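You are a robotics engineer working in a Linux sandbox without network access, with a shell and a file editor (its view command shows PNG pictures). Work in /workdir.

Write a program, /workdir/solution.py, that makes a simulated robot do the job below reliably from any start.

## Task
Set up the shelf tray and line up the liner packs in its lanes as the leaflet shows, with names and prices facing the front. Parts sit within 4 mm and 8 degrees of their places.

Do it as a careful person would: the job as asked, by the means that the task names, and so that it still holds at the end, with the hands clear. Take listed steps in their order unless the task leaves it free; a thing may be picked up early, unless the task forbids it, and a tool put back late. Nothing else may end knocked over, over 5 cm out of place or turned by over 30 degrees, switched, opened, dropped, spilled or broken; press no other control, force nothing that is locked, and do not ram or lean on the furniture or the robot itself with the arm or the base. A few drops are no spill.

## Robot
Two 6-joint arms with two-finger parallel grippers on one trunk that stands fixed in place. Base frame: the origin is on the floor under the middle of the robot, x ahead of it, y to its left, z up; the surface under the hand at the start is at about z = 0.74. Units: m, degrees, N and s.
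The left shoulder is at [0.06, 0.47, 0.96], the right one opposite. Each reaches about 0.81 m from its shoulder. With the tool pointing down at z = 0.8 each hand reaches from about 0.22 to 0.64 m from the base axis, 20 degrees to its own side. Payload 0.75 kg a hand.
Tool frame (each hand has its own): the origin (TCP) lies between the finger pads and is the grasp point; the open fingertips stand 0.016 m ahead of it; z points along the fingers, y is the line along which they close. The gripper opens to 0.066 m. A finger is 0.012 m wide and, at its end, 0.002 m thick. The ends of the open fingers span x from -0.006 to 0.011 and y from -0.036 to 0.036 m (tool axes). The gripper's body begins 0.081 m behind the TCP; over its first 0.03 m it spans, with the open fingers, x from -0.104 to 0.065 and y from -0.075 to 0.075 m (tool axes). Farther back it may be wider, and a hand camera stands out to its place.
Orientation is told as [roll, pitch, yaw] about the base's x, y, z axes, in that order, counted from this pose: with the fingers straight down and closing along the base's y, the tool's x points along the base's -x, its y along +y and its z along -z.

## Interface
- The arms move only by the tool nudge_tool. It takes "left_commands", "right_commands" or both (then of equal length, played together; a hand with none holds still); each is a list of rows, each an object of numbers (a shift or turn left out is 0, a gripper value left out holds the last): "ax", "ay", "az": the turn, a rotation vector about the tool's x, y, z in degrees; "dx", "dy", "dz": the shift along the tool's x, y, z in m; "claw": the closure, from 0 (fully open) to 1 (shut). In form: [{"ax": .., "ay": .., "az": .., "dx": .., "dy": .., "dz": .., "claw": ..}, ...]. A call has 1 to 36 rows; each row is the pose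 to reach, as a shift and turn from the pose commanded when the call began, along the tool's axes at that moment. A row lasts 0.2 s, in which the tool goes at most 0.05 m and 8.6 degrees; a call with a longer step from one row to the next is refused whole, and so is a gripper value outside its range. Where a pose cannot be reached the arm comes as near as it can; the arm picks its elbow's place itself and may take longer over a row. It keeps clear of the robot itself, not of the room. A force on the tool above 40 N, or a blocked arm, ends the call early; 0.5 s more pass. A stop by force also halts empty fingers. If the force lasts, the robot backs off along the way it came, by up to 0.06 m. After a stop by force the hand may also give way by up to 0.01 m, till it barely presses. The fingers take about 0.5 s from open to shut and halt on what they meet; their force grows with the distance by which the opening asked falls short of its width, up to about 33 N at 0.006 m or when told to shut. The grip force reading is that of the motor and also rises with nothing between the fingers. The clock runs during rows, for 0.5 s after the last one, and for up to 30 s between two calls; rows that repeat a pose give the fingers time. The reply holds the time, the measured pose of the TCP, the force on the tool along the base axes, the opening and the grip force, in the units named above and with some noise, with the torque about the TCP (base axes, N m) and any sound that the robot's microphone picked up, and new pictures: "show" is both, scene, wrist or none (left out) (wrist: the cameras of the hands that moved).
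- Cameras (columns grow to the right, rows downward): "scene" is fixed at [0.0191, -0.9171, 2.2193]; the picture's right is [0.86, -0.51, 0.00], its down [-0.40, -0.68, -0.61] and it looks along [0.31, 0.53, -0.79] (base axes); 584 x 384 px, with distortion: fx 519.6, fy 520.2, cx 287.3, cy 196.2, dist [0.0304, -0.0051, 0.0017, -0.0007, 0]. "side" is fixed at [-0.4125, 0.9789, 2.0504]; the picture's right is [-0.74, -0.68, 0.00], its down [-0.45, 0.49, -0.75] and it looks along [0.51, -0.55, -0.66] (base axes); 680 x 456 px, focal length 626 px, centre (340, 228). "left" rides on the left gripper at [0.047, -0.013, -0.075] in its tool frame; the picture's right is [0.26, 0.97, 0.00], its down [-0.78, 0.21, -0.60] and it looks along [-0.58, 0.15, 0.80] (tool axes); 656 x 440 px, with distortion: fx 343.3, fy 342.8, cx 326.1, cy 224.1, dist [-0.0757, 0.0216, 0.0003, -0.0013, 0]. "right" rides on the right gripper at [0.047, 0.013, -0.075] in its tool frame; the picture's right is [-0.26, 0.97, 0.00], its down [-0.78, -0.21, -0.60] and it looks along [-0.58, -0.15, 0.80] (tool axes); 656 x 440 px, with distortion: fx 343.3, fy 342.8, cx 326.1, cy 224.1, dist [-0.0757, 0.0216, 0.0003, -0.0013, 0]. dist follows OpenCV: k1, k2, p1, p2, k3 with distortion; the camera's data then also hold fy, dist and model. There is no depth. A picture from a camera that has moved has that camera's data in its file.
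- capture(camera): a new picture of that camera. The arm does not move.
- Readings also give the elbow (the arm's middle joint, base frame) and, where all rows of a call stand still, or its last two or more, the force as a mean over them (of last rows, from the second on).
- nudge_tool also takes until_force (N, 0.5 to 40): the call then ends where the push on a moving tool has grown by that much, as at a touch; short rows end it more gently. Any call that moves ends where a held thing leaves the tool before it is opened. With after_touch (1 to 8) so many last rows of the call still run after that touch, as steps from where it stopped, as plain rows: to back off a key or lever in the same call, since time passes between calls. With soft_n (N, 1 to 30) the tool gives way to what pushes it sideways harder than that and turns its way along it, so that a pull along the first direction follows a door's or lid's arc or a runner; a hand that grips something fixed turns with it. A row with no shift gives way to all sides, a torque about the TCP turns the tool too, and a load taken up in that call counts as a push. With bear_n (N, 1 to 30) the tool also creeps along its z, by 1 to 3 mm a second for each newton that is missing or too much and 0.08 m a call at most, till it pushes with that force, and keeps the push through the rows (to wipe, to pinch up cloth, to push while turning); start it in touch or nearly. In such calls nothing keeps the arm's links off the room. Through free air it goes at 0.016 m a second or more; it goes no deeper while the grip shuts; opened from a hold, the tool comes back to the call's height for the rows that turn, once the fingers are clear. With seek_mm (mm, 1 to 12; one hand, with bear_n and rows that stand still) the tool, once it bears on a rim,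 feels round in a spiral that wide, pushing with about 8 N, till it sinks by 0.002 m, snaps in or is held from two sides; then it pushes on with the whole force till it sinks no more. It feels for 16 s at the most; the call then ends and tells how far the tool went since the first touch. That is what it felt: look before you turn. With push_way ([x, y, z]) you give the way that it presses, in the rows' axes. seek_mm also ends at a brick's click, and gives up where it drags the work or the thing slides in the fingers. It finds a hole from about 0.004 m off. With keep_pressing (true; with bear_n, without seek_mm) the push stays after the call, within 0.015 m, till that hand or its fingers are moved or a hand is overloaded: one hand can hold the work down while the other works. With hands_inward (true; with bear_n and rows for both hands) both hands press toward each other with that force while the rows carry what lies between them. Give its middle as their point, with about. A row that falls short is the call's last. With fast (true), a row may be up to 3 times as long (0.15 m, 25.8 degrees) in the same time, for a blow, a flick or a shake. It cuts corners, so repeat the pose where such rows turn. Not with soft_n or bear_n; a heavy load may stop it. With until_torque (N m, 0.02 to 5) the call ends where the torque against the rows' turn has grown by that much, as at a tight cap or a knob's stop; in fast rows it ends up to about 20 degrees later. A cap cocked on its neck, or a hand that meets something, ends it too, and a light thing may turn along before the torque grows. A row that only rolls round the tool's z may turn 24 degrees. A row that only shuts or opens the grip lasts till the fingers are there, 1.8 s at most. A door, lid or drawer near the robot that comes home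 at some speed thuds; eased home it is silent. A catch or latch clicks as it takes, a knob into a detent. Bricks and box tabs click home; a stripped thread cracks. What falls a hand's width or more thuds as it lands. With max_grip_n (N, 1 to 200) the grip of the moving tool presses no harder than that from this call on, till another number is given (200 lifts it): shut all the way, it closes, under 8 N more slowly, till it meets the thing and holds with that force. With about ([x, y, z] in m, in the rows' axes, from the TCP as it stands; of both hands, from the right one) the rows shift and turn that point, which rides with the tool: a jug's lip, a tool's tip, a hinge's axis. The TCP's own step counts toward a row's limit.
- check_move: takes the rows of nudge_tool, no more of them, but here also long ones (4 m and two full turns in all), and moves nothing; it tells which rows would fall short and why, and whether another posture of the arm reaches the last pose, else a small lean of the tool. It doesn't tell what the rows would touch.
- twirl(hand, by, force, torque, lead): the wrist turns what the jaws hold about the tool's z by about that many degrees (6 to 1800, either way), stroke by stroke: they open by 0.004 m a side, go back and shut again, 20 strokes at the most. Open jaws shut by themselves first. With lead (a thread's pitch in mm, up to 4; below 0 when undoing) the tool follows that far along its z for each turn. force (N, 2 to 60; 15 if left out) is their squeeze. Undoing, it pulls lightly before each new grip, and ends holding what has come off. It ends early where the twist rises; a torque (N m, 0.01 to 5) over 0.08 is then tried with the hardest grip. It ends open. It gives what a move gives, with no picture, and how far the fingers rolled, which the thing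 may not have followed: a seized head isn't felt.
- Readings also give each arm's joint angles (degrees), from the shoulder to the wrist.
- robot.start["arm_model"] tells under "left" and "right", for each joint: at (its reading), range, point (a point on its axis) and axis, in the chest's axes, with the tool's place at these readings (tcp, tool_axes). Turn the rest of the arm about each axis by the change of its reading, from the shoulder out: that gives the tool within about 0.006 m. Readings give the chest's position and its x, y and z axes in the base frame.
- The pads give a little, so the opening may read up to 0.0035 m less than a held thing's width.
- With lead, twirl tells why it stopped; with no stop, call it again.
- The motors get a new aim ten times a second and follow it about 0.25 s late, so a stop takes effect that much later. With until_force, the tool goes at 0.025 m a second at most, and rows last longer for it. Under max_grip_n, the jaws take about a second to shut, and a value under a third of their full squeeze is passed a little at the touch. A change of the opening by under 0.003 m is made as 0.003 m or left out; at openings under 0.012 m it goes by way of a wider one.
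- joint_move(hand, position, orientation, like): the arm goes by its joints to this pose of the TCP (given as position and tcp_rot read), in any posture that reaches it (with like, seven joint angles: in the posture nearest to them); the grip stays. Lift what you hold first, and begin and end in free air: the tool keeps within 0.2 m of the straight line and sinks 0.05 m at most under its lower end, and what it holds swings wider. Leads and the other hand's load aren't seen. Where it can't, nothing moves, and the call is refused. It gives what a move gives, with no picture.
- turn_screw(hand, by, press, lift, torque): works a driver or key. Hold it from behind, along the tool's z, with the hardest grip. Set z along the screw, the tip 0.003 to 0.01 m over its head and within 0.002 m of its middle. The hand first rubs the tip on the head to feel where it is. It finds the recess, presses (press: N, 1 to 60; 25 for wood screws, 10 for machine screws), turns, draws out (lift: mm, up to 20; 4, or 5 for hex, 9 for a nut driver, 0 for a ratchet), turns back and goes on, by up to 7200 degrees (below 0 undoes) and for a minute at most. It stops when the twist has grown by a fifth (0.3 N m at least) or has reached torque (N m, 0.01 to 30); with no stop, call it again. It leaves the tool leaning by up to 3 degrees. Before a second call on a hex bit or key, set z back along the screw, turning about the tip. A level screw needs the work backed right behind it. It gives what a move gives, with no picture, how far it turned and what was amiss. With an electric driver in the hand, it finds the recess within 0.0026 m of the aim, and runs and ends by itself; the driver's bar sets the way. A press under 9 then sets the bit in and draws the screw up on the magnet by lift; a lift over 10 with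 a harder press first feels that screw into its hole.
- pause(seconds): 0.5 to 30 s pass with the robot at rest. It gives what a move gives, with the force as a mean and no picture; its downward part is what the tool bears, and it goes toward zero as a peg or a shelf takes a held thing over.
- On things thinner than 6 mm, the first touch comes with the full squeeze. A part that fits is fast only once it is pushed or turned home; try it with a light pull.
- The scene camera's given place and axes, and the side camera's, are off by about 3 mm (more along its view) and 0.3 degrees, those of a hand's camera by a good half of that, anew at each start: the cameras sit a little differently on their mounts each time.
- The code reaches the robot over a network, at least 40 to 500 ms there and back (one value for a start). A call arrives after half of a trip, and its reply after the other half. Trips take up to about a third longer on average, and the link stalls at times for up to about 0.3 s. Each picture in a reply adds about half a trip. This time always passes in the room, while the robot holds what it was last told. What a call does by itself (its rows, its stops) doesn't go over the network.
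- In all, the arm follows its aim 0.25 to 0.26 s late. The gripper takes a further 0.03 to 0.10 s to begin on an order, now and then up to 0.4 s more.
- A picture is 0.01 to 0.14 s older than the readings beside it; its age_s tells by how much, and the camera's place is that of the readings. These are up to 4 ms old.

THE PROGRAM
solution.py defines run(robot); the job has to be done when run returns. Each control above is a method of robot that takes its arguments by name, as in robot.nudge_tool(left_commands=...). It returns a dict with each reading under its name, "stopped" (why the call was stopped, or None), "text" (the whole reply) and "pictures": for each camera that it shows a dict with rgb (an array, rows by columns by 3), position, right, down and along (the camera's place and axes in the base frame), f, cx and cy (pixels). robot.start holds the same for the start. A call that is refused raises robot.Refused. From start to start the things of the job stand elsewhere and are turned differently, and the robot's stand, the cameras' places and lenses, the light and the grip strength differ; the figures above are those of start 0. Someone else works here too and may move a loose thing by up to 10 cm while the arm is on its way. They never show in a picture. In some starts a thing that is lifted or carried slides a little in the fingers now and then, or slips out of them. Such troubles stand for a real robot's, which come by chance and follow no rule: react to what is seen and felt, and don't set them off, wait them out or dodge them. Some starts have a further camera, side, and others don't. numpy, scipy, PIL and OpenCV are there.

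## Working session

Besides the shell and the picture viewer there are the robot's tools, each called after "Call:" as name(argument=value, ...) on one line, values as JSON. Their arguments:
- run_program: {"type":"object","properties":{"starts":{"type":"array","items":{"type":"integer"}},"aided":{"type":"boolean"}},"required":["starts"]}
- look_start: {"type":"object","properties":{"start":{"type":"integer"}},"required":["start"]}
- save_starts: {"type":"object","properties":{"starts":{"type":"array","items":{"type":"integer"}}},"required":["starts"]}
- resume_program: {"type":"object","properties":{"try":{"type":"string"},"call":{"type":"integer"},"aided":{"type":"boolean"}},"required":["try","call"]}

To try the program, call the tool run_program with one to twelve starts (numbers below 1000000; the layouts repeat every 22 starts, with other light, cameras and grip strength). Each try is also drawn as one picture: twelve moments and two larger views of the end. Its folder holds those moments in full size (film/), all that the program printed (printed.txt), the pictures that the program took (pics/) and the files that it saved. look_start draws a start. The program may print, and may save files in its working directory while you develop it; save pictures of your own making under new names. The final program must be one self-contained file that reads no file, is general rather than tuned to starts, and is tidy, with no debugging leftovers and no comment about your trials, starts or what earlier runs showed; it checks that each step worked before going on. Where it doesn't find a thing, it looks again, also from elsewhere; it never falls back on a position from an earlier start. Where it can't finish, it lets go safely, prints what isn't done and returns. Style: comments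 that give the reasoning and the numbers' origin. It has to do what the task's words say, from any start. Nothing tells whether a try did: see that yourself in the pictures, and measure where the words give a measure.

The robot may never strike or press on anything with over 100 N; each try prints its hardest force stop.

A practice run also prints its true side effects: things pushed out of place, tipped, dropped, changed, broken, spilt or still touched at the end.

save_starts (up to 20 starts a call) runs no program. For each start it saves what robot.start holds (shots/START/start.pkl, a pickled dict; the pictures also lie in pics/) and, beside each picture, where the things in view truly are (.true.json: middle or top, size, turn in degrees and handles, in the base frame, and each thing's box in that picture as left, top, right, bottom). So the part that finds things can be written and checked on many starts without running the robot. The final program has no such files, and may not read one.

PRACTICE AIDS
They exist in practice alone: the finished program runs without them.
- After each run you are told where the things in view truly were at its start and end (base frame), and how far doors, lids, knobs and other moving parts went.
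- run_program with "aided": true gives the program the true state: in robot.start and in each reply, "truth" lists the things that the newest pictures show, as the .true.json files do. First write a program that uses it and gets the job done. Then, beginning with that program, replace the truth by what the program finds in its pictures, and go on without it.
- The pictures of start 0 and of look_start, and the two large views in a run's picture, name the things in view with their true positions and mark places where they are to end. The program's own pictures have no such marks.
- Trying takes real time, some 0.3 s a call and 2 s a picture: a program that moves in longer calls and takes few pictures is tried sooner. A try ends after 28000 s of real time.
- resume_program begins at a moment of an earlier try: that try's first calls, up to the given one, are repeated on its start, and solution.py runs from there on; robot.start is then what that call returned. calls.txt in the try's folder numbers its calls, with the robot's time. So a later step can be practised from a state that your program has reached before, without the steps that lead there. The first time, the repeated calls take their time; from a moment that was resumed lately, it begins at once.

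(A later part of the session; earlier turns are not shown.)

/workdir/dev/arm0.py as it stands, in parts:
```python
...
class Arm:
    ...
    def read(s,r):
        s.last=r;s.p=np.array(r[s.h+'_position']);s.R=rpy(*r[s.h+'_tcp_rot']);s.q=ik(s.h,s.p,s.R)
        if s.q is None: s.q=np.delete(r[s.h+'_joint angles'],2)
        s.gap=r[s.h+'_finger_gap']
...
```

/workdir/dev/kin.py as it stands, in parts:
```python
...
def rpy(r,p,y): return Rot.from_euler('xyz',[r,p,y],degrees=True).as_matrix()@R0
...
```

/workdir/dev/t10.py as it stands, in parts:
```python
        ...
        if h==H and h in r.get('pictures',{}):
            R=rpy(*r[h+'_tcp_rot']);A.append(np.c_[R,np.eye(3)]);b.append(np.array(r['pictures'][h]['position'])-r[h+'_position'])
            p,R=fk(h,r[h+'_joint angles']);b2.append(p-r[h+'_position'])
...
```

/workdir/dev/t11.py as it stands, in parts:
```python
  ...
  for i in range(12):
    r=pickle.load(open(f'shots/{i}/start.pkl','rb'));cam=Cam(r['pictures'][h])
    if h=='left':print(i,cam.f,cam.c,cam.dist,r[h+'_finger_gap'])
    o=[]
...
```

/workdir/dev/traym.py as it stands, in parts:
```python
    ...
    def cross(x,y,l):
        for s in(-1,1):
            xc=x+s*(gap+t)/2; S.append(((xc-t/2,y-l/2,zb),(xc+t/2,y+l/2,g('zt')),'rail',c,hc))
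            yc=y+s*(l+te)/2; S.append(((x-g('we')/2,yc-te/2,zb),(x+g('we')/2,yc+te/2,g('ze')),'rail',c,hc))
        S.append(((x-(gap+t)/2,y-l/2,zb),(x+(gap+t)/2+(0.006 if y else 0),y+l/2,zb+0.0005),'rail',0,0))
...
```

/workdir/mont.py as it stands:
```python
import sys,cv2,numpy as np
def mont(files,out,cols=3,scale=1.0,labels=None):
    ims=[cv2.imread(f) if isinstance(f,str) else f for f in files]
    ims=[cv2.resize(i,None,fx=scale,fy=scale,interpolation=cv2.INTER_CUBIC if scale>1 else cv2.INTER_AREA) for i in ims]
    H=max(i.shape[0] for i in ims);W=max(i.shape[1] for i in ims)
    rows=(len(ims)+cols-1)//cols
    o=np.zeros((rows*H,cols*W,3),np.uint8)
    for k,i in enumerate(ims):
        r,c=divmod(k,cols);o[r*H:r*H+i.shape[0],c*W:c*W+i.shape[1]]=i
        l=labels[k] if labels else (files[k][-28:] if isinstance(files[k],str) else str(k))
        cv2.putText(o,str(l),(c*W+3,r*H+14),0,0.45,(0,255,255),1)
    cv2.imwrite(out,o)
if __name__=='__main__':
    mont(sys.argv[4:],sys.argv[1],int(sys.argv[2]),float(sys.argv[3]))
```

View /workdir/v/m.png

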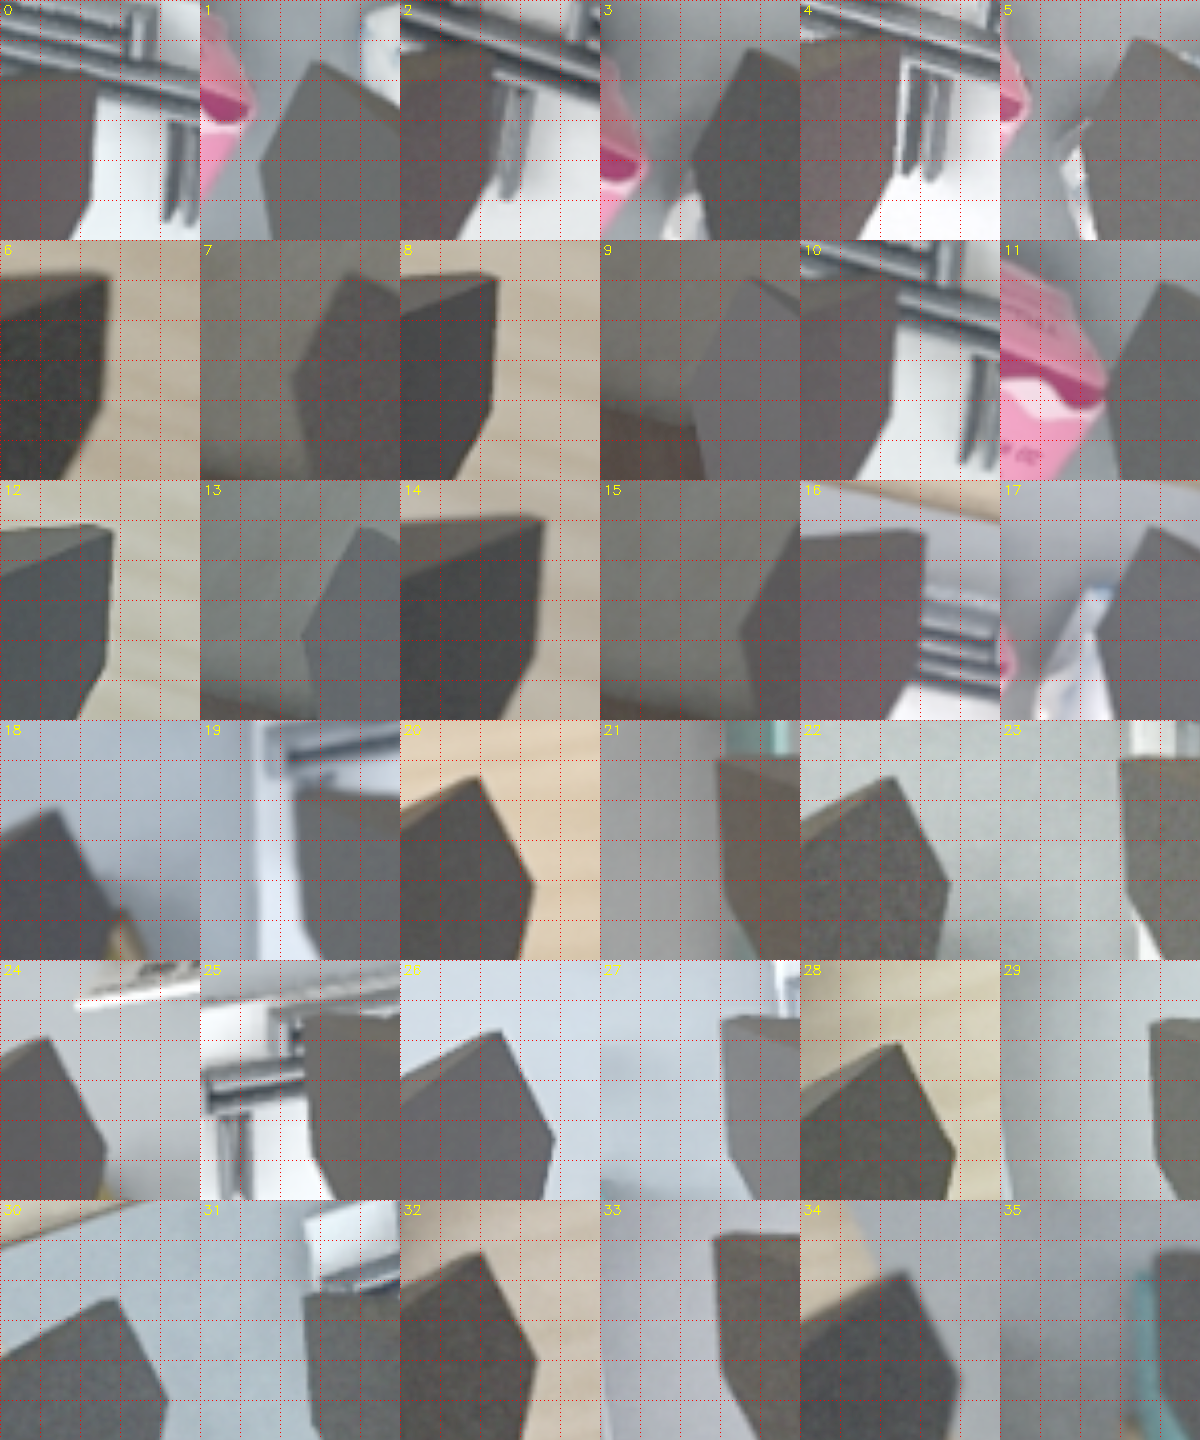

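```bash
mkdir -p /workdir/src; cd /workdir; cat > src/a_geo.py <<'E'
import itertools

import cv2
import numpy as np
from scipy.spatial import ConvexHull
from scipy.spatial.transform import Rotation

MM = 0.001
DEG = np.pi / 180
X, Y, Z = np.eye(3)


def turn(axis, degrees):
    return Rotation.from_rotvec(np.asarray(axis, float) * degrees * DEG).as_matrix()


def rotvec(R):
    return Rotation.from_matrix(R).as_rotvec()


def pose(R=np.eye(3), t=(0, 0, 0)):
    T = np.eye(4)
    T[:3, :3], T[:3, 3] = R, t
    return T


def shift(x=0.0, y=0.0, z=0.0):
    return pose(t=(x, y, z))


def flat(x, y, z, yaw):
    return pose(turn(Z, yaw), (x, y, z))


def inv(T):
    return pose(T[:3, :3].T, -T[:3, :3].T @ T[:3, 3])


def apply(T, points):
    return np.asarray(points) @ T[:3, :3].T + T[:3, 3]


def step(x):
    """The pose for a small shift x[:3] and turn x[3:] (m, rad)."""
    return pose(Rotation.from_rotvec(x[3:]).as_matrix(), x[:3])


def difference(A, B):
    """Shift and turn from A to B, in A's axes."""
    D = inv(A) @ B
    return np.r_[D[:3, 3], rotvec(D[:3, :3])]


def yaw_of(T):
    return np.arctan2(T[1, 0], T[0, 0]) / DEG


def wrap(degrees):
    return (degrees + 180) % 360 - 180


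def spread(shift_mm, turn_deg):
    """Standard deviations of a pose; each is one number or one per axis."""
    return np.r_[np.ones(3) * shift_mm * MM, np.ones(3) * turn_deg * DEG]
E
cat > src/b_shape.py <<'E'


# ---------------------------------------------------------------- shapes

COLOURS = {
    "white": (185, 195, 205), "rail": (68, 75, 85), "mat": (105, 115, 130), "rim": (105, 85, 55),
    "table": (150, 132, 100), "teal": (25, 100, 105), "black": (30, 33, 42), "yellow": (165, 135, 20),
    "rose": (200, 75, 120), "plain": (185, 197, 210), "leaflet": (160, 160, 150), "robot": (28, 28, 30),
}
COLOUR_NAMES = list(COLOURS)
LOG_COLOURS = np.log(np.array(list(COLOURS.values()), float) + 10)


def box(x, y, z):
    """Corners of a box from its ranges in mm."""
    return np.array(list(itertools.product(x, y, z)), float) * MM


class Shape:
    """Convex solids, each given by its corners and a colour name."""

    def __init__(self, solids):
        planes, edges = [], []
        for k, (points, _) in enumerate(solids):
            hull = ConvexHull(points)
            planes.append(np.unique(np.round(hull.equations, 7) + 0.0, axis=0))
            for i, neighbours in enumerate(hull.neighbors):
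                for corner, j in enumerate(neighbours):
                    n1, n2 = hull.equations[[i, j], :3]
                    if j > i and n1 @ n2 < 1 - 1e-8:
                        a, b = points[np.delete(hull.simplices[i], corner)]
                        edges.append((a, b, n1, n2, k))
        most = max(map(len, planes))
        self.planes = np.array([np.resize(p, (most, 4)) for p in planes], np.float32)
        self.low = np.array([p.min(0) for p, _ in solids], np.float32)
        self.high = np.array([p.max(0) for p, _ in solids], np.float32)
        self.points = np.concatenate([p for p, _ in solids])
        self.colour = np.array([COLOUR_NAMES.index(c) for _, c in solids])
        self.a, self.b, self.n1, self.n2, self.solid = map(np.array, zip(*edges))

    def cast(self, origin, rays):
        """Distance along each ray to the first solid hit, and that solid's colour."""
        origin, rays = origin.astype(np.float32), rays.astype(np.float32) + 1e-12
        distance, colour = np.full(len(rays), np.inf), np.full(len(rays), -1)
        near, far = 0, np.inf
        for i in range(3):
            t0 = (self.low[:, i] - origin[i]) / rays[:, i, None]
            t1 = (self.high[:, i] - origin[i]) / rays[:, i, None]
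            near, far = np.maximum(near, np.minimum(t0, t1)), np.minimum(far, np.maximum(t0, t1))
        r, k = np.nonzero(near <= far)
        slope = (self.planes[k, :, :3] @ rays[r, :, None])[..., 0] + 1e-12
        t = -(self.planes[..., :3] @ origin + self.planes[..., 3])[k] / slope
        enter = np.where(slope < 0, t, -np.inf).max(1, initial=-np.inf)
        hit = np.nonzero((enter < np.where(slope > 0, t, np.inf).min(1, initial=np.inf)) & (enter > 0))[0]
        hit = hit[np.argsort(-enter[hit])]
        distance[r[hit]], colour[r[hit]] = enter[hit], self.colour[k[hit]]
        return distance, colour

    def clearance(self, points):
        """A lower bound on each point's distance from the shape; negative inside."""
        return (points @ self.planes[..., :3].transpose(0, 2, 1) + self.planes[:, None, :, 3]).max(2).min(0)


class Frame:
    """A pose T in its parent frame, with a shape if it is a thing."""

    def __init__(self, T, parent=None, shape=None):
        self.T, self.parent, self.shape = T, parent, shape

    def world(self):
        return self.T if self.parent is None else self.parent.world() @ self.T

    def within(self, other):
        return self is other or (self.parent is not None and self.parent.within(other))

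    def attach(self, parent):
        """Lets the frame ride with another one from here on."""
        T = self.world()
        self.T, self.parent = T if parent is None else inv(parent.world()) @ T, parent


def cast(things, origin, rays):
    distance, colour = np.full(len(rays), np.inf), np.full(len(rays), -1)
    index = colour.copy()
    for i, thing in enumerate(things):
        T = thing.world()
        d, c = thing.shape.cast(apply(inv(T), origin), rays @ T[:3, :3])
        nearer = d < distance
        distance[nearer], colour[nearer], index[nearer] = d[nearer], c[nearer], i
    return distance, colour, index
E
cat > src/c_fit.py <<'E'


# ---------------------------------------------------------------- fitting shapes to pictures

class View:
    """A picture with its lens and the frame of its camera."""

    def __init__(self, picture, frame=None):
        axes = np.array([picture["right"], picture["down"], picture["along"]], float).T
        self.frame = frame or Frame(pose(Rotation.from_matrix(axes).as_matrix(), picture["position"]))
        self.f = np.array([picture["f"], picture.get("fy", picture["f"])], float)
        self.centre = np.array([picture["cx"], picture["cy"]], float)
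        self.dist = np.array(picture.get("dist", np.zeros(5)), float)
        self.rgb = cv2.GaussianBlur(np.asarray(picture["rgb"], np.float32), (0, 0), 0.7)
        self.free = np.ones(self.rgb.shape[:2], bool)

    def pixels(self, local):
        depth = np.maximum(local[..., 2], 1e-3)
        x, y = local[..., 0] / depth, local[..., 1] / depth
        k1, k2, p1, p2, k3 = self.dist
        r2 = np.minimum(x * x + y * y, 2)       # the lens polynomial only holds inside the picture
        radial = 1 + r2 * (k1 + r2 * (k2 + r2 * k3))
        u = x * radial + 2 * p1 * x * y + p2 * (r2 + 2 * x * x)
        v = y * radial + 2 * p2 * x * y + p1 * (r2 + 2 * y * y)
        return np.stack([u, v], -1) * self.f + self.centre

    def project(self, points):
        return self.pixels(apply(inv(self.frame.world()), points))

    def rays(self, uv):
        K = np.array([[self.f[0], 0, self.centre[0]], [0, self.f[1], self.centre[1]], [0, 0, 1]])
        xy = cv2.undistortPoints(np.asarray(uv, float).reshape(-1, 1, 2), K, self.dist).reshape(-1, 2)
        return np.c_[xy, np.ones(len(xy))] @ self.frame.world()[:3, :3].T

    def shows(self, uv, margin=3):
        h, w = self.free.shape
        u, v = uv[..., 0], uv[..., 1]
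        inside = (u > margin) & (u < w - 1 - margin) & (v > margin) & (v < h - 1 - margin)
        return inside & self.free[np.clip(v, 0, h - 1).astype(int), np.clip(u, 0, w - 1).astype(int)]

    def hide(self, things, margin):
        """Leaves the pixels of these things out of all measurements."""
        h, w = self.free.shape
        grid = np.stack(np.meshgrid(np.arange(2, w, 4), np.arange(2, h, 4)), -1)
        hit = cast(things, self.frame.world()[:3, 3], self.rays(grid))[2] >= 0
        hit = cv2.resize(hit.reshape(grid.shape[:2]).astype(np.uint8), (w, h), interpolation=cv2.INTER_NEAREST)
        self.free &= cv2.dilate(hit, np.ones((2 * margin + 1,) * 2)) == 0

    def sample(self, uv, image=None):
        uv = uv.astype(np.float32)
        image = self.rgb if image is None else image
        return cv2.remap(image, uv[..., 0], uv[..., 1], cv2.INTER_LINEAR, borderMode=cv2.BORDER_REPLICATE)


class Outline:
    """Points on the visible outlines of some things, with the change of colour expected across them."""

    def __init__(self, view, things, scene, spacing=4):
        self.view, self.things = view, things
        camera = view.frame.world()
        found = [self.silhouette(i, spacing) for i in range(len(things))]
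        self.thing, self.local, along, outward, own = (np.concatenate(column) for column in zip(*found))
        self.normal, self.contrast = np.zeros((0, 2)), np.zeros((0, 3))
        if not len(own):
            return
        points = self.points()
        uv = view.project(points)
        tangent = view.project(points + 1e-4 * along) - uv
        normal = tangent[:, ::-1] * (1, -1) / (np.linalg.norm(tangent, axis=1)[:, None] + 1e-12)
        normal *= np.sign(((view.project(points + 1e-4 * outward) - uv) * normal).sum(1))[:, None]
        depth = apply(inv(camera), points)[:, 2]
        # One ray just inside the outline tells that it is visible, two outside what lies behind it.
        rays = view.rays(np.concatenate([uv + k * normal for k in (-0.3, 1.0, 2.5)]))
        distance, colour, _ = (a.reshape(3, -1) for a in cast(scene, camera[:3, 3], rays))
        contrast = LOG_COLOURS[colour[1]] - LOG_COLOURS[own]
        keep = ((colour[0] == own) & (np.abs(distance[0] - depth) < 0.01 + 0.03 * depth)
                & (colour[1] >= 0) & (colour[1] == colour[2]) & (distance[1] > depth - 0.006)
                & (np.linalg.norm(contrast, axis=1) > 0.3) & (own != COLOUR_NAMES.index("rim")))
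        self.thing, self.local = self.thing[keep], self.local[keep]
        self.normal, self.contrast = normal[keep], contrast[keep]

    def silhouette(self, i, spacing):
        shape, T = self.things[i].shape, self.things[i].world()
        to_camera = inv(self.view.frame.world()) @ T
        sight = inv(to_camera)[:3, 3] - shape.a
        edges = np.nonzero(((sight * shape.n1).sum(1) > 0) != ((sight * shape.n2).sum(1) > 0))[0]
        run = shape.b - shape.a
        counts = (np.linalg.norm(run[edges], axis=1) / (0.7 * MM)).astype(int) + 1
        e = np.repeat(edges, counts)
        n = np.repeat(counts, counts)
        along = (np.arange(len(e)) - np.repeat(np.cumsum(counts) - counts, counts) + 0.5) / n
        local = shape.a[e] + along[:, None] * run[e]
        seen = apply(to_camera, local)
        uv = self.view.pixels(seen)
        length = np.linalg.norm(self.view.pixels(apply(to_camera, local + run[e] / n[:, None])) - uv, axis=1)
        length = np.minimum(length, spacing) * (self.view.shows(uv) & (seen[:, 2] > 0.02))
        pick = np.nonzero(np.diff(np.cumsum(length) // spacing, prepend=0))[0]
        e = e[pick]
        along = run[e] / np.linalg.norm(run[e], axis=1)[:, None]
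        return (np.full(len(e), i), local[pick], along @ T[:3, :3].T,
                (shape.n1[e] + shape.n2[e]) @ T[:3, :3].T, shape.colour[shape.solid[e]])

    def points(self):
        T = np.array([thing.world() for thing in self.things])[self.thing]
        return np.einsum("nij,nj->ni", T[:, :3, :3], self.local) + T[:, :3, 3]

    def linearise(self, frames):
        """The points' pixels, and their change with a small step of each frame (n, 2, 6 a frame)."""
        points = self.points()
        uv = self.view.project(points)
        by_point = np.stack([(self.view.project(points + 1e-6 * e) - uv) / 1e-6 for e in np.eye(3)], -1)
        columns = []
        for frame in frames:
            T = frame.world()
            moves = np.array([t.within(frame) for t in self.things], float)[self.thing] - self.view.frame.within(frame)
            by_turn = np.cross((points - T[:3, 3])[:, None], by_point)
            columns += [by @ T[:3, :3] * moves[:, None, None] for by in (by_point, by_turn)]
        return uv, np.concatenate(columns, -1)

    def measure(self, reach):
        """Finds the edge that goes with each point, up to reach pixels off, and how clear it is (0 to 1)."""
        uv = self.view.project(self.points())
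        offsets = np.arange(-reach - 1, reach + 1.01, 0.5)
        line = uv[:, None] + offsets[:, None] * self.normal[:, None]
        rgb = self.view.sample(line)
        size = np.linalg.norm(self.contrast, axis=1)
        way = (self.contrast / size[:, None])[:, None]
        # The ratio of colours picks the edge in any light; their difference places it without bias.
        ratio = (np.log((rgb[:, 4:] + 10) / (rgb[:, :-4] + 10)) * way).sum(2) * self.view.shows(line[:, 2:-2], 1)
        slope = ((rgb[:, 4:] - rgb[:, :-4]) * way).sum(2)
        offsets, rows = offsets[2:-2], np.arange(len(uv))
        j = (ratio * np.exp(-0.5 * (offsets / reach) ** 2)).argmax(1)
        for _ in range(2):
            j = np.clip(j, 1, len(offsets) - 2)
            j = j - 1 + np.argmax([slope[rows, j + k] for k in (-1, 0, 1)], 0)
        peak = (j > 0) & (j < len(offsets) - 1)
        j = np.clip(j, 1, len(offsets) - 2)
        a, b, c = (slope[rows, j + k] for k in (-1, 0, 1))
        offset = offsets[j] + 0.5 * np.clip(0.5 * (a - c) / np.minimum(a - 2 * b + c, -1e-6), -1, 1)
        self.edge = uv + offset[:, None] * self.normal
        self.clarity = np.clip(ratio[rows, j] / (0.25 * size), 0, 1) * peak * (ratio[rows, j] > 0.05)

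    def misfit(self):
        return ((self.view.project(self.points()) - self.edge) * self.normal).sum(1)


class Fit:
    """Moves the free frames ({frame: spread}) so that the outlines of things lie on the pictures' edges.

    With search, random poses from the whole spread are scored first, on ever sharper pictures.
    """

    def __init__(self, views, things, scene, free, search=False, reaches=(6, 4, 2.5, 2)):
        self.views, self.things, self.scene = views, list(things), scene
        self.frames = list(free)
        self.prior = [frame.T for frame in self.frames]
        self.sigma = np.concatenate(list(free.values())) + 1e-9
        self.covariance = np.diag(self.sigma ** 2)
        self.trace()
        if search and self.outlines:
            self.search()
            self.trace()
        for k, reach in enumerate(reaches):
            if k == 2:
                self.trace()
            self.refine(reach)

    def trace(self):
        outlines = [Outline(view, self.things, self.scene) for view in self.views]
        self.outlines = [o for o in outlines if len(o.thing) > 3]

    def moved(self):
        return np.concatenate([difference(T, frame.T) for T, frame in zip(self.prior, self.frames)])

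    def move(self, x):
        for k, frame in enumerate(self.frames):
            frame.T = frame.T @ step(x[6 * k:6 * k + 6])

    def search(self):
        random = np.random.default_rng(0)
        parts = []
        for o in self.outlines:
            uv, J = o.linearise(self.frames)
            k = np.unique(np.linspace(0, len(uv) - 1, 250).astype(int))
            way = o.contrast[k] / (o.contrast[k] ** 2).sum(1)[:, None]
            weights = np.c_[way * o.normal[k, :1], way * o.normal[k, 1:]].astype(np.float32)
            parts.append((o.view, uv[k], J[k] * self.sigma, weights))
        scatter = max(np.sqrt(np.mean(J ** 2) * len(self.sigma)) for _, _, J, _ in parts)
        blur = np.clip(scatter / 4, 1.5, 6)
        poses = random.normal(size=(3000 if scatter > 10 else 800, len(self.sigma)))
        poses[0] = 0
        for _ in range(8):
            score = -0.5 * (poses ** 2).sum(1)
            for view, uv, J, weights in parts:
                image = cv2.GaussianBlur(np.log(view.rgb + 10), (0, 0), blur)
                gradient = np.dstack([cv2.Sobel(image, -1, 1, 0), cv2.Sobel(image, -1, 0, 1)]) * view.free[..., None]
                gradient[[0, -1]] = gradient[:, [0, -1]] = 0
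                h, w = view.free.shape
                u = np.clip(uv[:, 0] + poses @ J[:, 0].T + 0.5, 0, w - 1).astype(int)
                v = np.clip(uv[:, 1] + poses @ J[:, 1].T + 0.5, 0, h - 1).astype(int)
                # Sobel's gain is 8; a blurred edge of the expected contrast has the slope 0.4 / blur.
                match = np.einsum("pnc,nc->pn", gradient[v, u], weights) * (blur / 3.2)
                score += np.clip(match, -0.15, 0.6).sum(1)
            best = poses[np.argsort(-score)[:30]]
            # New poses lie round the best ones, scattered as these differ among themselves.
            a, b, c = (best[random.integers(n, size=600)] for n in (15, 30, 30))
            poses = np.r_[best, a + 0.5 * (b - c) + random.normal(size=a.shape) * 0.3 * blur / max(scatter, 4)]
            blur = max(blur * 0.78, 1.3)
        self.move(best[0] * self.sigma)

    def refine(self, reach):
        for o in self.outlines:
            o.measure(reach)
        for _ in range(4):
            H, g = np.diag(self.sigma ** -2.0), self.moved() / self.sigma ** 2
            for o in self.outlines:
                uv, J = o.linearise(self.frames)
                J, r = np.einsum("ni,nik->nk", o.normal, J), ((uv - o.edge) * o.normal).sum(1)
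                # Neighbouring points err alike, so each counts as if it were half the reach off.
                w = o.clarity / (1 + (r / (0.3 * reach)) ** 2) ** 2 / (0.5 * reach) ** 2
                H, g = H + J.T @ (J * w[:, None]), g + J.T @ (w * r)
            self.covariance = np.linalg.inv(H * np.outer(self.sigma, self.sigma)) * np.outer(self.sigma, self.sigma)
            self.move(-self.covariance @ g)

    def support(self, *things):
        """The share of the things' outline points that lie on an edge, and how many do."""
        index = [i for i, t in enumerate(self.things) if not things or t in things]
        good = [((np.abs(o.misfit()) < 1.2) & (o.clarity > 0.3))[np.isin(o.thing, index)] for o in self.outlines]
        good = np.concatenate(good + [np.zeros(0, bool)])
        return good.sum() / max(len(good), 1), int(good.sum())

    def uncertainty(self, frame):
        k = 6 * self.frames.index(frame)
        return self.covariance[k:k + 6, k:k + 6]

    def undo(self):
        for T, frame in zip(self.prior, self.frames):
            frame.T = T
E
cat > dev/vz.py <<'E'
import sys,pickle,time,glob
sys.path[:0]=['/workdir','/workdir/dev']
from mont import mont
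for _f in sorted(glob.glob('/workdir/src/[a-z]_*.py')): exec(compile(open(_f).read(),_f,'exec'),globals())
np.set_printoptions(precision=2,suppress=True,linewidth=220)
def draw(view,outl=None,s=1,extra=()):
    im=cv2.resize((255*(np.clip(view.rgb[...,::-1],0,255)/255.)**0.7).astype('uint8'),None,fx=s,fy=s,interpolation=cv2.INTER_CUBIC)
    im[cv2.resize((~view.free).astype('uint8'),None,fx=s,fy=s,interpolation=cv2.INTER_NEAREST)>0,0]=120
    if outl is not None and len(outl.thing):
        m=outl.misfit() if hasattr(outl,'edge') else None
        for i,p in enumerate(view.project(outl.points())):
            c=(0,255,255) if m is None else ((0,255,0) if abs(m[i])<1.2 and outl.clarity[i]>0.3 else (0,0,255))
            cv2.circle(im,tuple(np.round((p*s+(s-1)/2)*16).astype(int)),14,c,-1,cv2.LINE_AA,4)
    for P in extra:
        for p in view.project(P): cv2.circle(im,tuple(np.round((p*s+(s-1)/2)*16).astype(int)),14,(255,0,255),-1,cv2.LINE_AA,4)
    return im
def mmdeg(x): return np.r_[np.asarray(x)[:3]/MM,np.asarray(x)[3:]/DEG]
E
cat > dev/t12.py <<'E'
from vz import *
import kin
Ms={h:[] for h in('left','right')}
for f in('007_start0','007_start5'):
  for t,h,qc,r in pickle.load(open(f'runs/{f}/log.pkl','rb')):
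    if h in r.get('pictures',{}): Ms[h].append(inv(pose(kin.rpy(*r[h+'_tcp_rot']),r[h+'_position']))@View(r['pictures'][h]).frame.T)
for h in Ms:
    R=Rotation.from_matrix(np.array(Ms[h])[:,:3,:3]).mean(); print(h,np.round(R.as_matrix(),4).tolist(),R.as_euler('ZYZ',degrees=True),R.as_euler('XYZ',degrees=True))
L=pickle.load(open('runs/007_start0/log.pkl','rb'))
ims=[]
for H in('left','right'):
    P=[r['pictures'][h]['rgb'].astype('f') for t,h,qc,r in L if t=='cal' and h==H]
    m=np.mean(P,0); ims.append((255*(m[...,::-1]/255)**.5).astype('uint8'))
mont(ims,'v/m.png',2,1)
E
cd dev; cd ..; PYTHONPATH=dev python3 dev/t12.py
```

```text
Traceback (most recent call last):
  File "/workdir/dev/t12.py", line 1, in <module>
    from vz import *
  File "/workdir/dev/vz.py", line 3, in <module>
    from mont import mont
  File "/workdir/mont.py", line 1, in <module>
    import sys,cv2,numpy as np
ModuleNotFoundError: No module named 'cv2'
```

View /workdir/v/m.png

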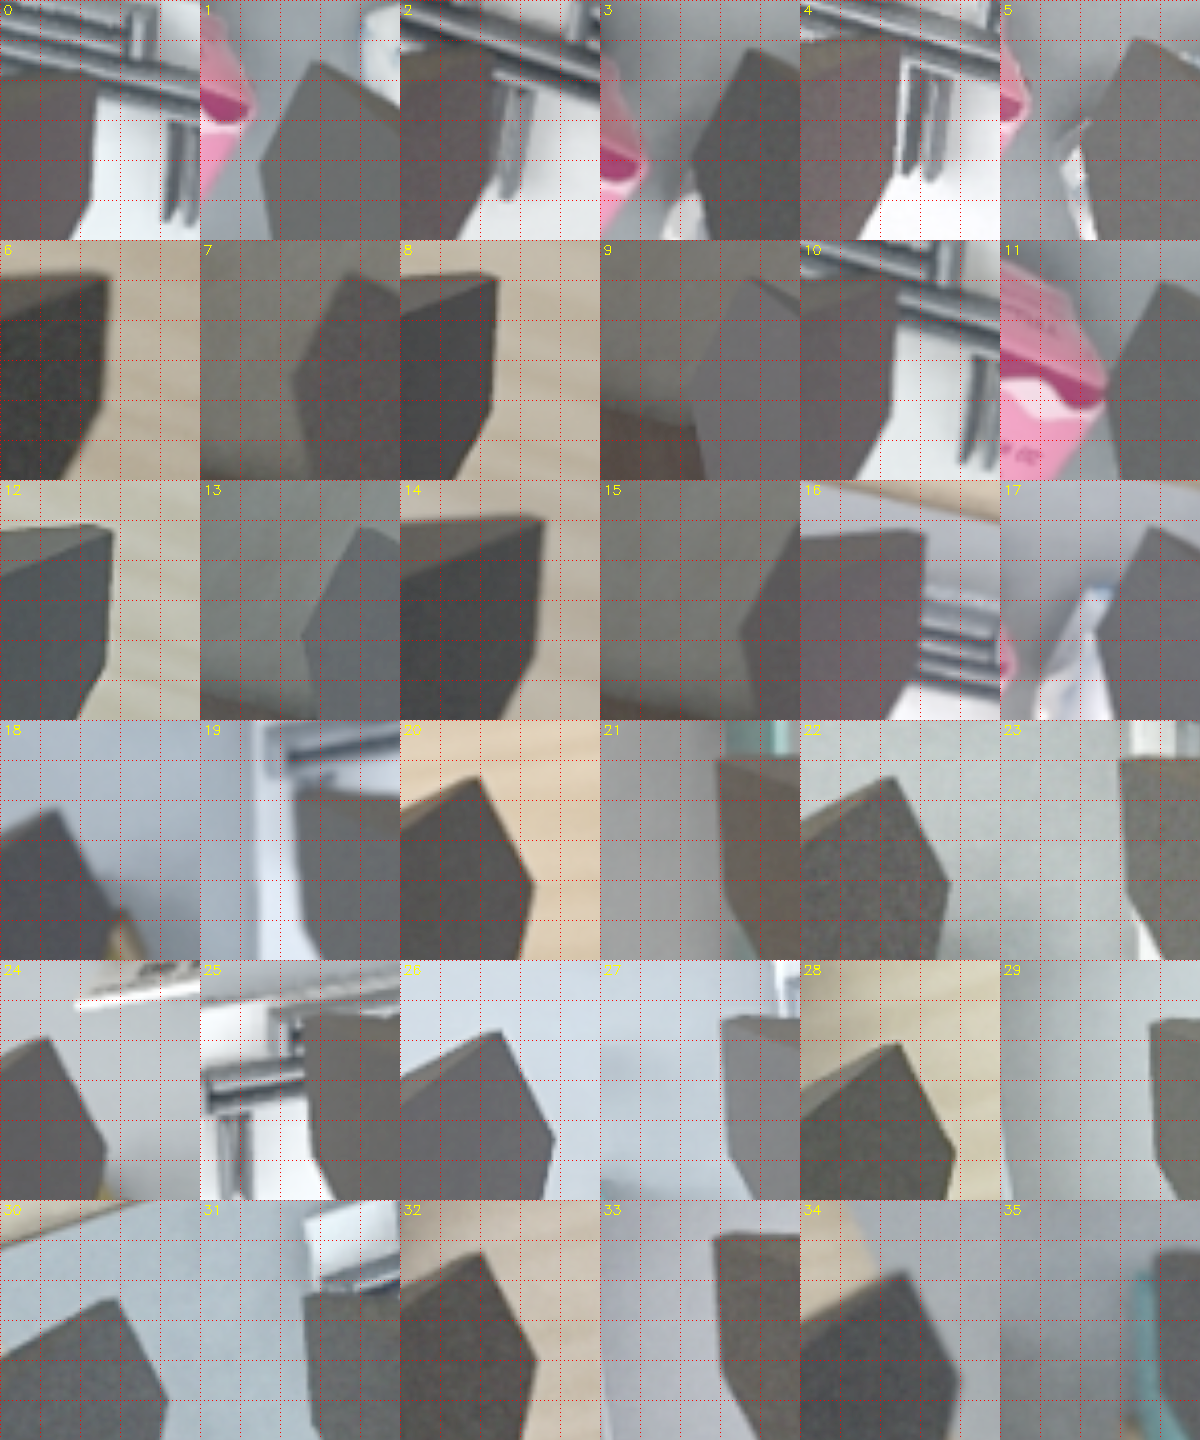

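```bash
cd /workdir; python3 dev/t12.py
```

```text
left [[0.2567, -0.7757, -0.5765], [0.9665, 0.2058, 0.1534], [-0.0003, -0.5966, 0.8025]] [165.1   36.63 -89.97] [-10.82 -35.21  71.69]
right [[-0.2556, -0.7759, -0.5768], [0.9668, -0.2054, -0.1522], [-0.0004, -0.5965, 0.8026]] [-165.22   36.62  -89.96] [ 10.74 -35.22 108.23]Traceback (most recent call last):
  File "/workdir/dev/t12.py", line 12, in <module>
    P=[r['pictures'][h]['rgb'].astype('f') for t,h,qc,r in L if t=='cal' and h==H]
       ~~~~~~~~~~~~~^^^
KeyError: 'right'
```

```bash
cd /workdir; cat > dev/t13.py <<'E'
from vz import *
def mount(h):
    s=1 if h=='left' else -1
    return pose(turn(Z,165.15*s)@turn(Y,36.62)@turn(Z,-90),np.array([47.2,-12.45*s,-75.45])*MM)
keys='xa xb zt t0 xc xd t1 xe xf'.split(); p=np.array([-5,5,16,1.5,-15,17,20,-8,19.]);p0=p.copy()
def verts(p,s,gap):
    xa,xb,zt,t0,xc,xd,t1,xe,xf=p
    V=np.array([[xa,0,zt],[xb,0,zt],[xb,t0,zt],[xa,t0,zt],[xc,0,-38],[xd,0,-38],[xf,t1,-38],[xe,t1,-38]])
    return (V+[0,gap*500,0])*[1,s,1]*MM
def root(s,gap): return (box((-20,29),(-1,26),(-64,-38))+[0,gap/2,0])*[1,s,1]
sets={}
for i in range(20):
    r=pickle.load(open(f'shots/{i}/start.pkl','rb'))
    for h in('left','right'): sets[i,h]=[(r['pictures'][h],r[h+'_finger_gap'])]
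for i in(0,5):
  L=pickle.load(open(f'runs/007_start{i}/log.pkl','rb'))
  for H in('left','right'):
    P=[r['pictures'][h] for t,h,qc,r in L if t=='cal' and h==H and h in r['pictures']]
    sets[i,H]=[(dict(P[0],rgb=np.mean([x['rgb'] for x in P],0)),0.0660)]*1+[(r['pictures'][h],r[h+'_finger_gap']) for t,h,qc,r in L if t=='own' and h==H]
  del L
cams={k:Frame(mount(k[1])) for k in sets}
views=[(k,View(pic,cams[k]),gap) for k in sets for pic,gap in sets[k]]
back=Frame(np.eye(4),None,Shape([(box((-3000,3000),(-3000,3000),(500,510)),'mat')]))
for k,v,gap in views: v.hide([Frame(np.eye(4),None,Shape([(root(s,gap),'robot') for s in(-1,1)]))],6)
K=list(cams);n=len(p)
for reach in(12,10,8,6,4,3,3,2,2,2):
    N=n+6*len(K);H=np.zeros((N,N));g=np.zeros(N);res=[];outs=[]
    for k,v,gap in views:
        F=[Frame(np.eye(4),None,Shape([(verts(p,s,gap),'robot')])) for s in(-1,1)]
        o=Outline(v,F,F+[back]);o.measure(reach);uv,J=o.linearise([cams[k]]);r=o.misfit();outs.append(o)
        JJ=np.zeros((len(r),N));i0=n+6*K.index(k);JJ[:,i0:i0+6]=np.einsum('ni,nik->nk',o.normal,J)
        V=np.array([verts(p,s,gap) for s in(-1,1)])[o.thing]
        pairs=np.array(list(itertools.combinations(range(8),2)));a=V[:,pairs[:,0]];b=V[:,pairs[:,1]]
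        u=((o.local[:,None]-a)*(b-a)).sum(2)/((b-a)**2).sum(2);e=np.linalg.norm(a+u[...,None]*(b-a)-o.local[:,None],axis=2).argmin(1);rr=np.arange(len(e));u=u[rr,e][:,None]
        for j in range(n):
            V=np.array([verts(p+0.01*np.eye(n)[j],s,gap) for s in(-1,1)])[o.thing]
            JJ[:,j]=((v.project(V[rr,pairs[e,0]]*(1-u)+V[rr,pairs[e,1]]*u)-uv)*o.normal).sum(1)/0.01
        w=o.clarity/(1+(r/(0.4*reach))**2)**2/(0.5*reach)**2
        H+=JJ.T@(JJ*w[:,None]);g+=JJ.T@(w*r);res.append(np.mean((abs(r)<0.7)&(o.clarity>.3)))
    for i,k in enumerate(K):
        s=spread(1.2,0.15);i0=n+6*i;H[i0:i0+6,i0:i0+6]+=np.diag(s**-2);g[i0:i0+6]+=difference(mount(k[1]),cams[k].T)/s**2
    H[:n,:n]+=np.eye(n)/9;g[:n]+=(p-p0)/9
    dx=-np.linalg.solve(H,g);p=p+dx[:n]
    for i,k in enumerate(K): cams[k].T=cams[k].T@step(dx[n+6*i:n+6*i+6])
    print(reach,p,np.median(res))
print(np.sqrt(np.diag(np.linalg.inv(H))[:n]),np.array(res))
D=np.array([np.r_[(cams[k].T[:3,3]-mount(k[1])[:3,3])/MM,difference(mount(k[1]),cams[k].T)[3:]/DEG] for k in K])
print(D[:12],D[::2].mean(0),D[1::2].mean(0),D.std(0))
mont([draw(o.view,o) for o in [outs[i] for i in(0,3,4,5,6,7)]],'v/m.png',2,1)
pickle.dump({k:c.T for k,c in cams.items()},open('dev/mounts.pkl','wb'))
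E
python3 dev/t13.py
```

```text
12 [ -3.2    6.15  16.04   3.36 -14.12  17.    18.03  -8.    19.65] 0.025477707006369428
10 [ -2.45   7.03  16.16   2.62 -13.53  17.03  18.78  -8.    19.77] 0.08697705802968961
8 [ -2.14   7.41  16.12   2.05 -13.23  17.15  19.5   -8.    19.81] 0.3638818565400844
6 [ -2.02   7.61  15.95   1.7  -13.11  17.14  20.15  -8.    19.75] 0.4890330188679245
4 [ -2.     7.72  15.8    1.52 -13.14  17.05  20.85  -8.    19.61] 0.5766046984831669
3 [ -2.     7.76  15.71   1.48 -13.17  17.    21.4   -8.01  19.47] 0.6030365769496204
3 [ -2.01   7.79  15.69   1.43 -13.17  17.    21.6   -8.    19.43] 0.6163118131868132
2 [ -2.03   7.8   15.65   1.43 -13.19  17.    22.09  -7.99  19.3 ] 0.6326923076923077
2 [ -2.04   7.8   15.65   1.45 -13.2   17.    22.27  -8.    19.26] 0.641025641025641
2 [ -2.04   7.8   15.64   1.46 -13.21  17.    22.4   -7.97  19.22] 0.6379076086956521
[0.2  0.2  0.18 0.12 0.2  3.   0.64 3.   0.26] [0.78 0.79 0.55 0.57 0.5  0.8  0.71 0.66 0.12 0.73 0.31 0.55 0.1  0.52 0.72 0.78 0.76 0.53 0.62 0.44 0.47 0.79 0.53 0.7  0.19 0.06 0.73 0.79 0.75 0.29 0.09 0.76 0.66 0.31 0.49 0.59 0.55 0.73 0.77 0.69 0.72 0.77 0.51
 0.71 0.1  0.68 0.49 0.11 0.71 0.72]
[[ 2.61  1.41 -1.69  0.08  0.24 -0.03]
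 [-1.15  1.25  1.82  0.02  0.17 -0.01]
 [ 0.02  0.79  0.46  0.05  0.06  0.02]
 [ 1.08  0.15 -0.53  0.02  0.    0.  ]
 [ 0.1   1.49 -0.73 -0.01  0.08 -0.13]
 [ 0.39  0.12  0.8  -0.01  0.05  0.06]
 [-0.63  0.84 -0.8   0.04  0.02  0.03]
 [ 0.97 -0.6  -0.15  0.03 -0.01  0.01]
 [-0.52  1.28  0.25 -0.05  0.04 -0.08]
 [-0.4  -0.65 -1.29 -0.01  0.05 -0.06]
 [-1.25  0.96  2.08 -0.03 -0.01 -0.1 ]
 [-0.89 -1.49  1.6   0.01 -0.02  0.16]] [ 0.01  0.49  0.11  0.02  0.02 -0.  ] [-0.08 -0.56 -0.15 -0.02  0.    0.02] [0.99 0.96 1.27 0.04 0.07 0.08]
```

View /workdir/v/m.png

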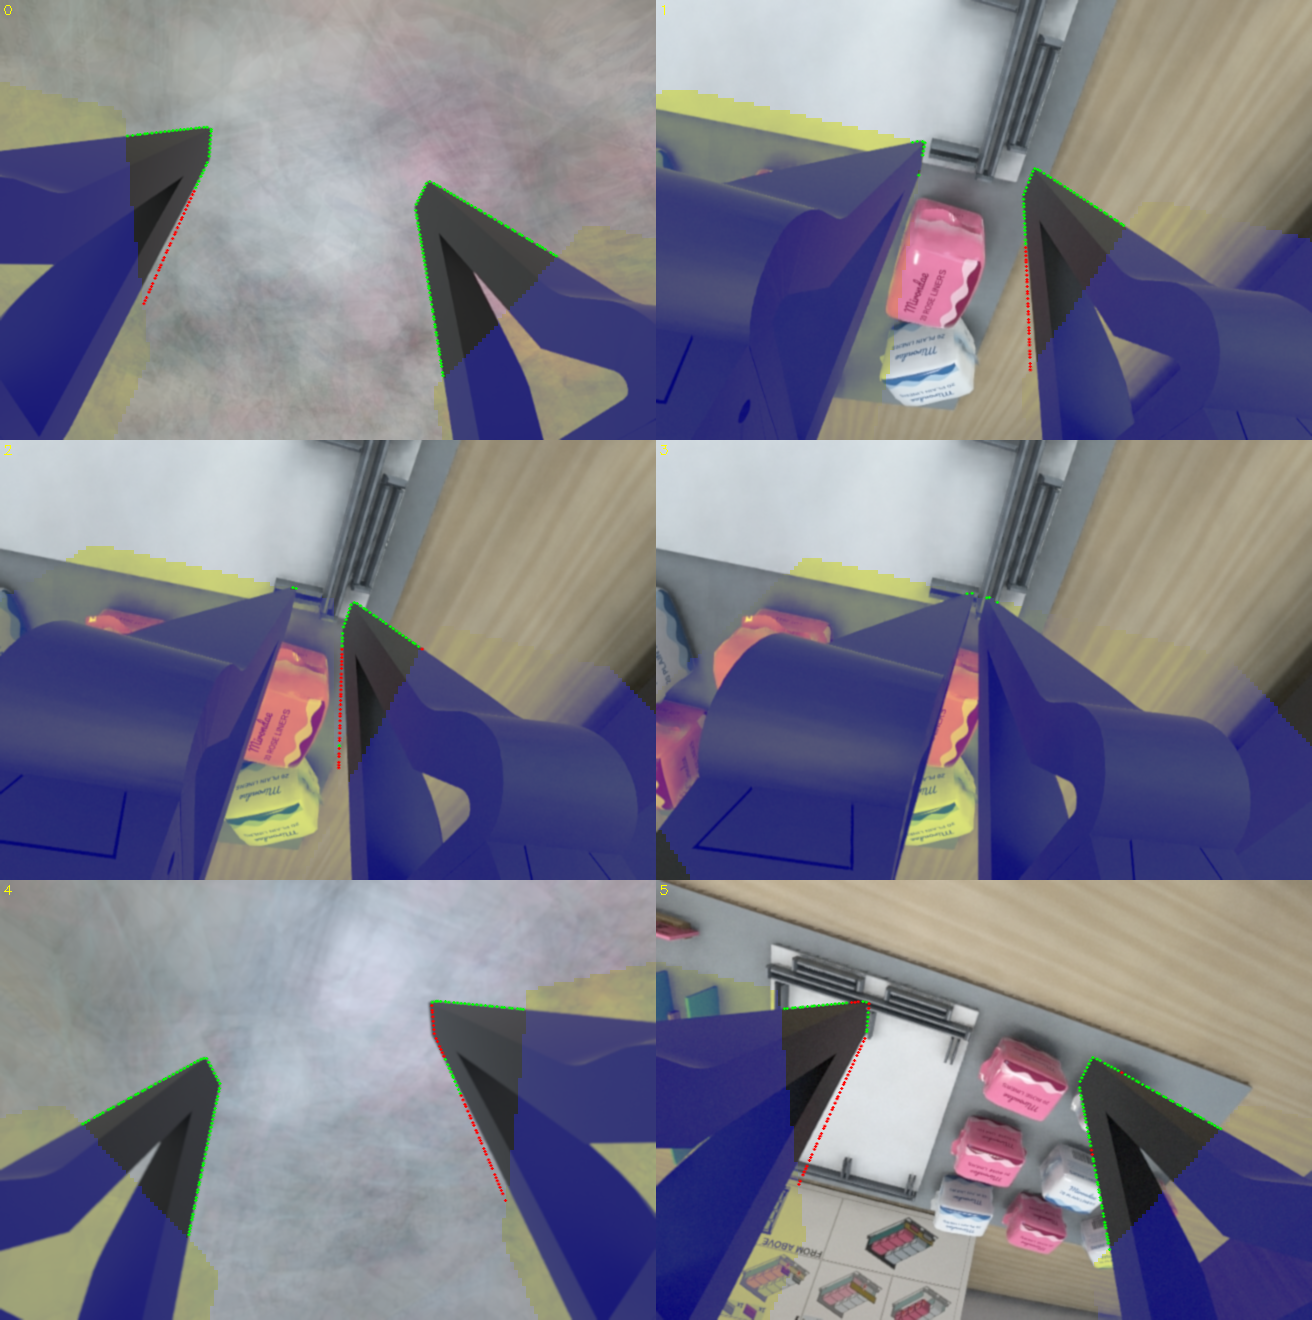

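```bash
cd /workdir; python3 - <<'E'
s=open('dev/t13.py').read()
s=s.replace("p=np.array([-5,5,16,1.5,-15,17,20,-8,19.])","p=np.array([-2,7.8,16,1.5,-13,17,22,-8,19.,0,2.5])").replace("xa,xb,zt,t0,xc,xd,t1,xe,xf=p","xa,xb,zt,t0,xc,xd,t1,xe,xf,ya,yb=p")
s=s.replace("[[xa,0,zt],[xb,0,zt],[xb,t0,zt],[xa,t0,zt],[xc,0,-38],[xd,0,-38],","[[xa,ya,zt],[xb,ya,zt],[xb,t0,zt],[xa,t0,zt],[xc,yb,-38],[xd,yb,-38],")
s=s.replace("box((-20,29),(-1,26),(-64,-38))","box((8,26),(2,26),(-64,-45))")
open('dev/t13.py','w').write(s)
E
python3 dev/t13.py
```

```text
12 [ -1.71   8.11  15.69   2.04 -13.66  17.37  23.58  -7.46  19.18   0.07   2.61] 0.0488657683779635
10 [ -1.51   8.42  15.01   1.89 -15.45  16.73  24.03  -6.63  19.24   0.03   3.23] 0.27091633466135456
8 [ -1.29   8.64  14.52   1.78 -17.17  16.09  24.2   -5.25  19.24  -0.05   3.88] 0.5936254980079682
6 [ -1.15   8.76  14.27   1.7  -18.37  15.94  24.27  -3.78  19.25  -0.11   4.35] 0.6620889300602131
4 [ -1.1    8.79  14.28   1.68 -19.03  16.04  24.35  -2.5   19.26  -0.13   4.62] 0.7627337598425197
3 [ -1.11   8.79  14.34   1.7  -19.3   16.11  24.41  -1.68  19.26  -0.12   4.73] 0.8109211126310989
3 [ -1.12   8.77  14.47   1.71 -19.43  16.03  24.45  -1.17  19.28  -0.12   4.78] 0.8088700059630292
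2 [ -1.16   8.73  14.57   1.75 -19.55  16.58  24.5   -0.88  19.27  -0.1    4.84] 0.8153966774656429
2 [ -1.18   8.71  14.65   1.79 -19.63  16.5   24.56  -0.56  19.27  -0.09   4.87] 0.8140250050413389
2 [ -1.19   8.7   14.72   1.81 -19.69  16.46  24.6   -0.3   19.27  -0.08   4.89] 0.8157328539007929
[0.2  0.2  0.15 0.1  0.21 2.92 0.18 0.96 0.2  0.04 0.05] [0.43 0.35 0.21 0.02 0.34 0.01 0.87 0.81 0.85 0.81 0.86 0.7  0.82 0.7  0.84 0.86 0.83 0.88 0.88 0.76 0.76 0.86 0.67 0.62 0.67 0.86 0.84 0.86 0.82 0.88 0.72 0.86 0.62 0.87 0.64 0.87 0.4  0.64 0.85 0.82 0.8  0.85 0.71
 0.87 0.76 0.61 0.69 0.87 0.83 0.86]
[[-1.17  0.47  5.34  0.13 -0.39  0.24]
 [-0.08  2.06  0.2   0.04  0.01  0.02]
 [ 0.68  1.18  0.67  0.04  0.02  0.2 ]
 [-1.47 -0.17 -1.38  0.09  0.13 -0.01]
 [ 1.19  1.32 -1.73 -0.06  0.08 -0.09]
 [-0.32 -0.51 -2.36 -0.16  0.05  0.12]
 [ 0.26  0.62 -1.58  0.04  0.1   0.09]
 [-1.42  1.35  1.48  0.03  0.17 -0.07]
 [ 0.53  1.13 -0.54 -0.13  0.07 -0.01]
 [ 0.59 -0.55 -2.46  0.05  0.1  -0.08]
 [-0.36  0.86  1.42 -0.02  0.02 -0.01]
 [ 0.05 -1.54  0.94 -0.    0.03  0.1 ]] [ 0.17  0.22 -0.21  0.02  0.01  0.02] [-0.19 -0.47 -0.89 -0.03  0.02  0.04] [1.11 0.97 1.7  0.07 0.11 0.11]
```

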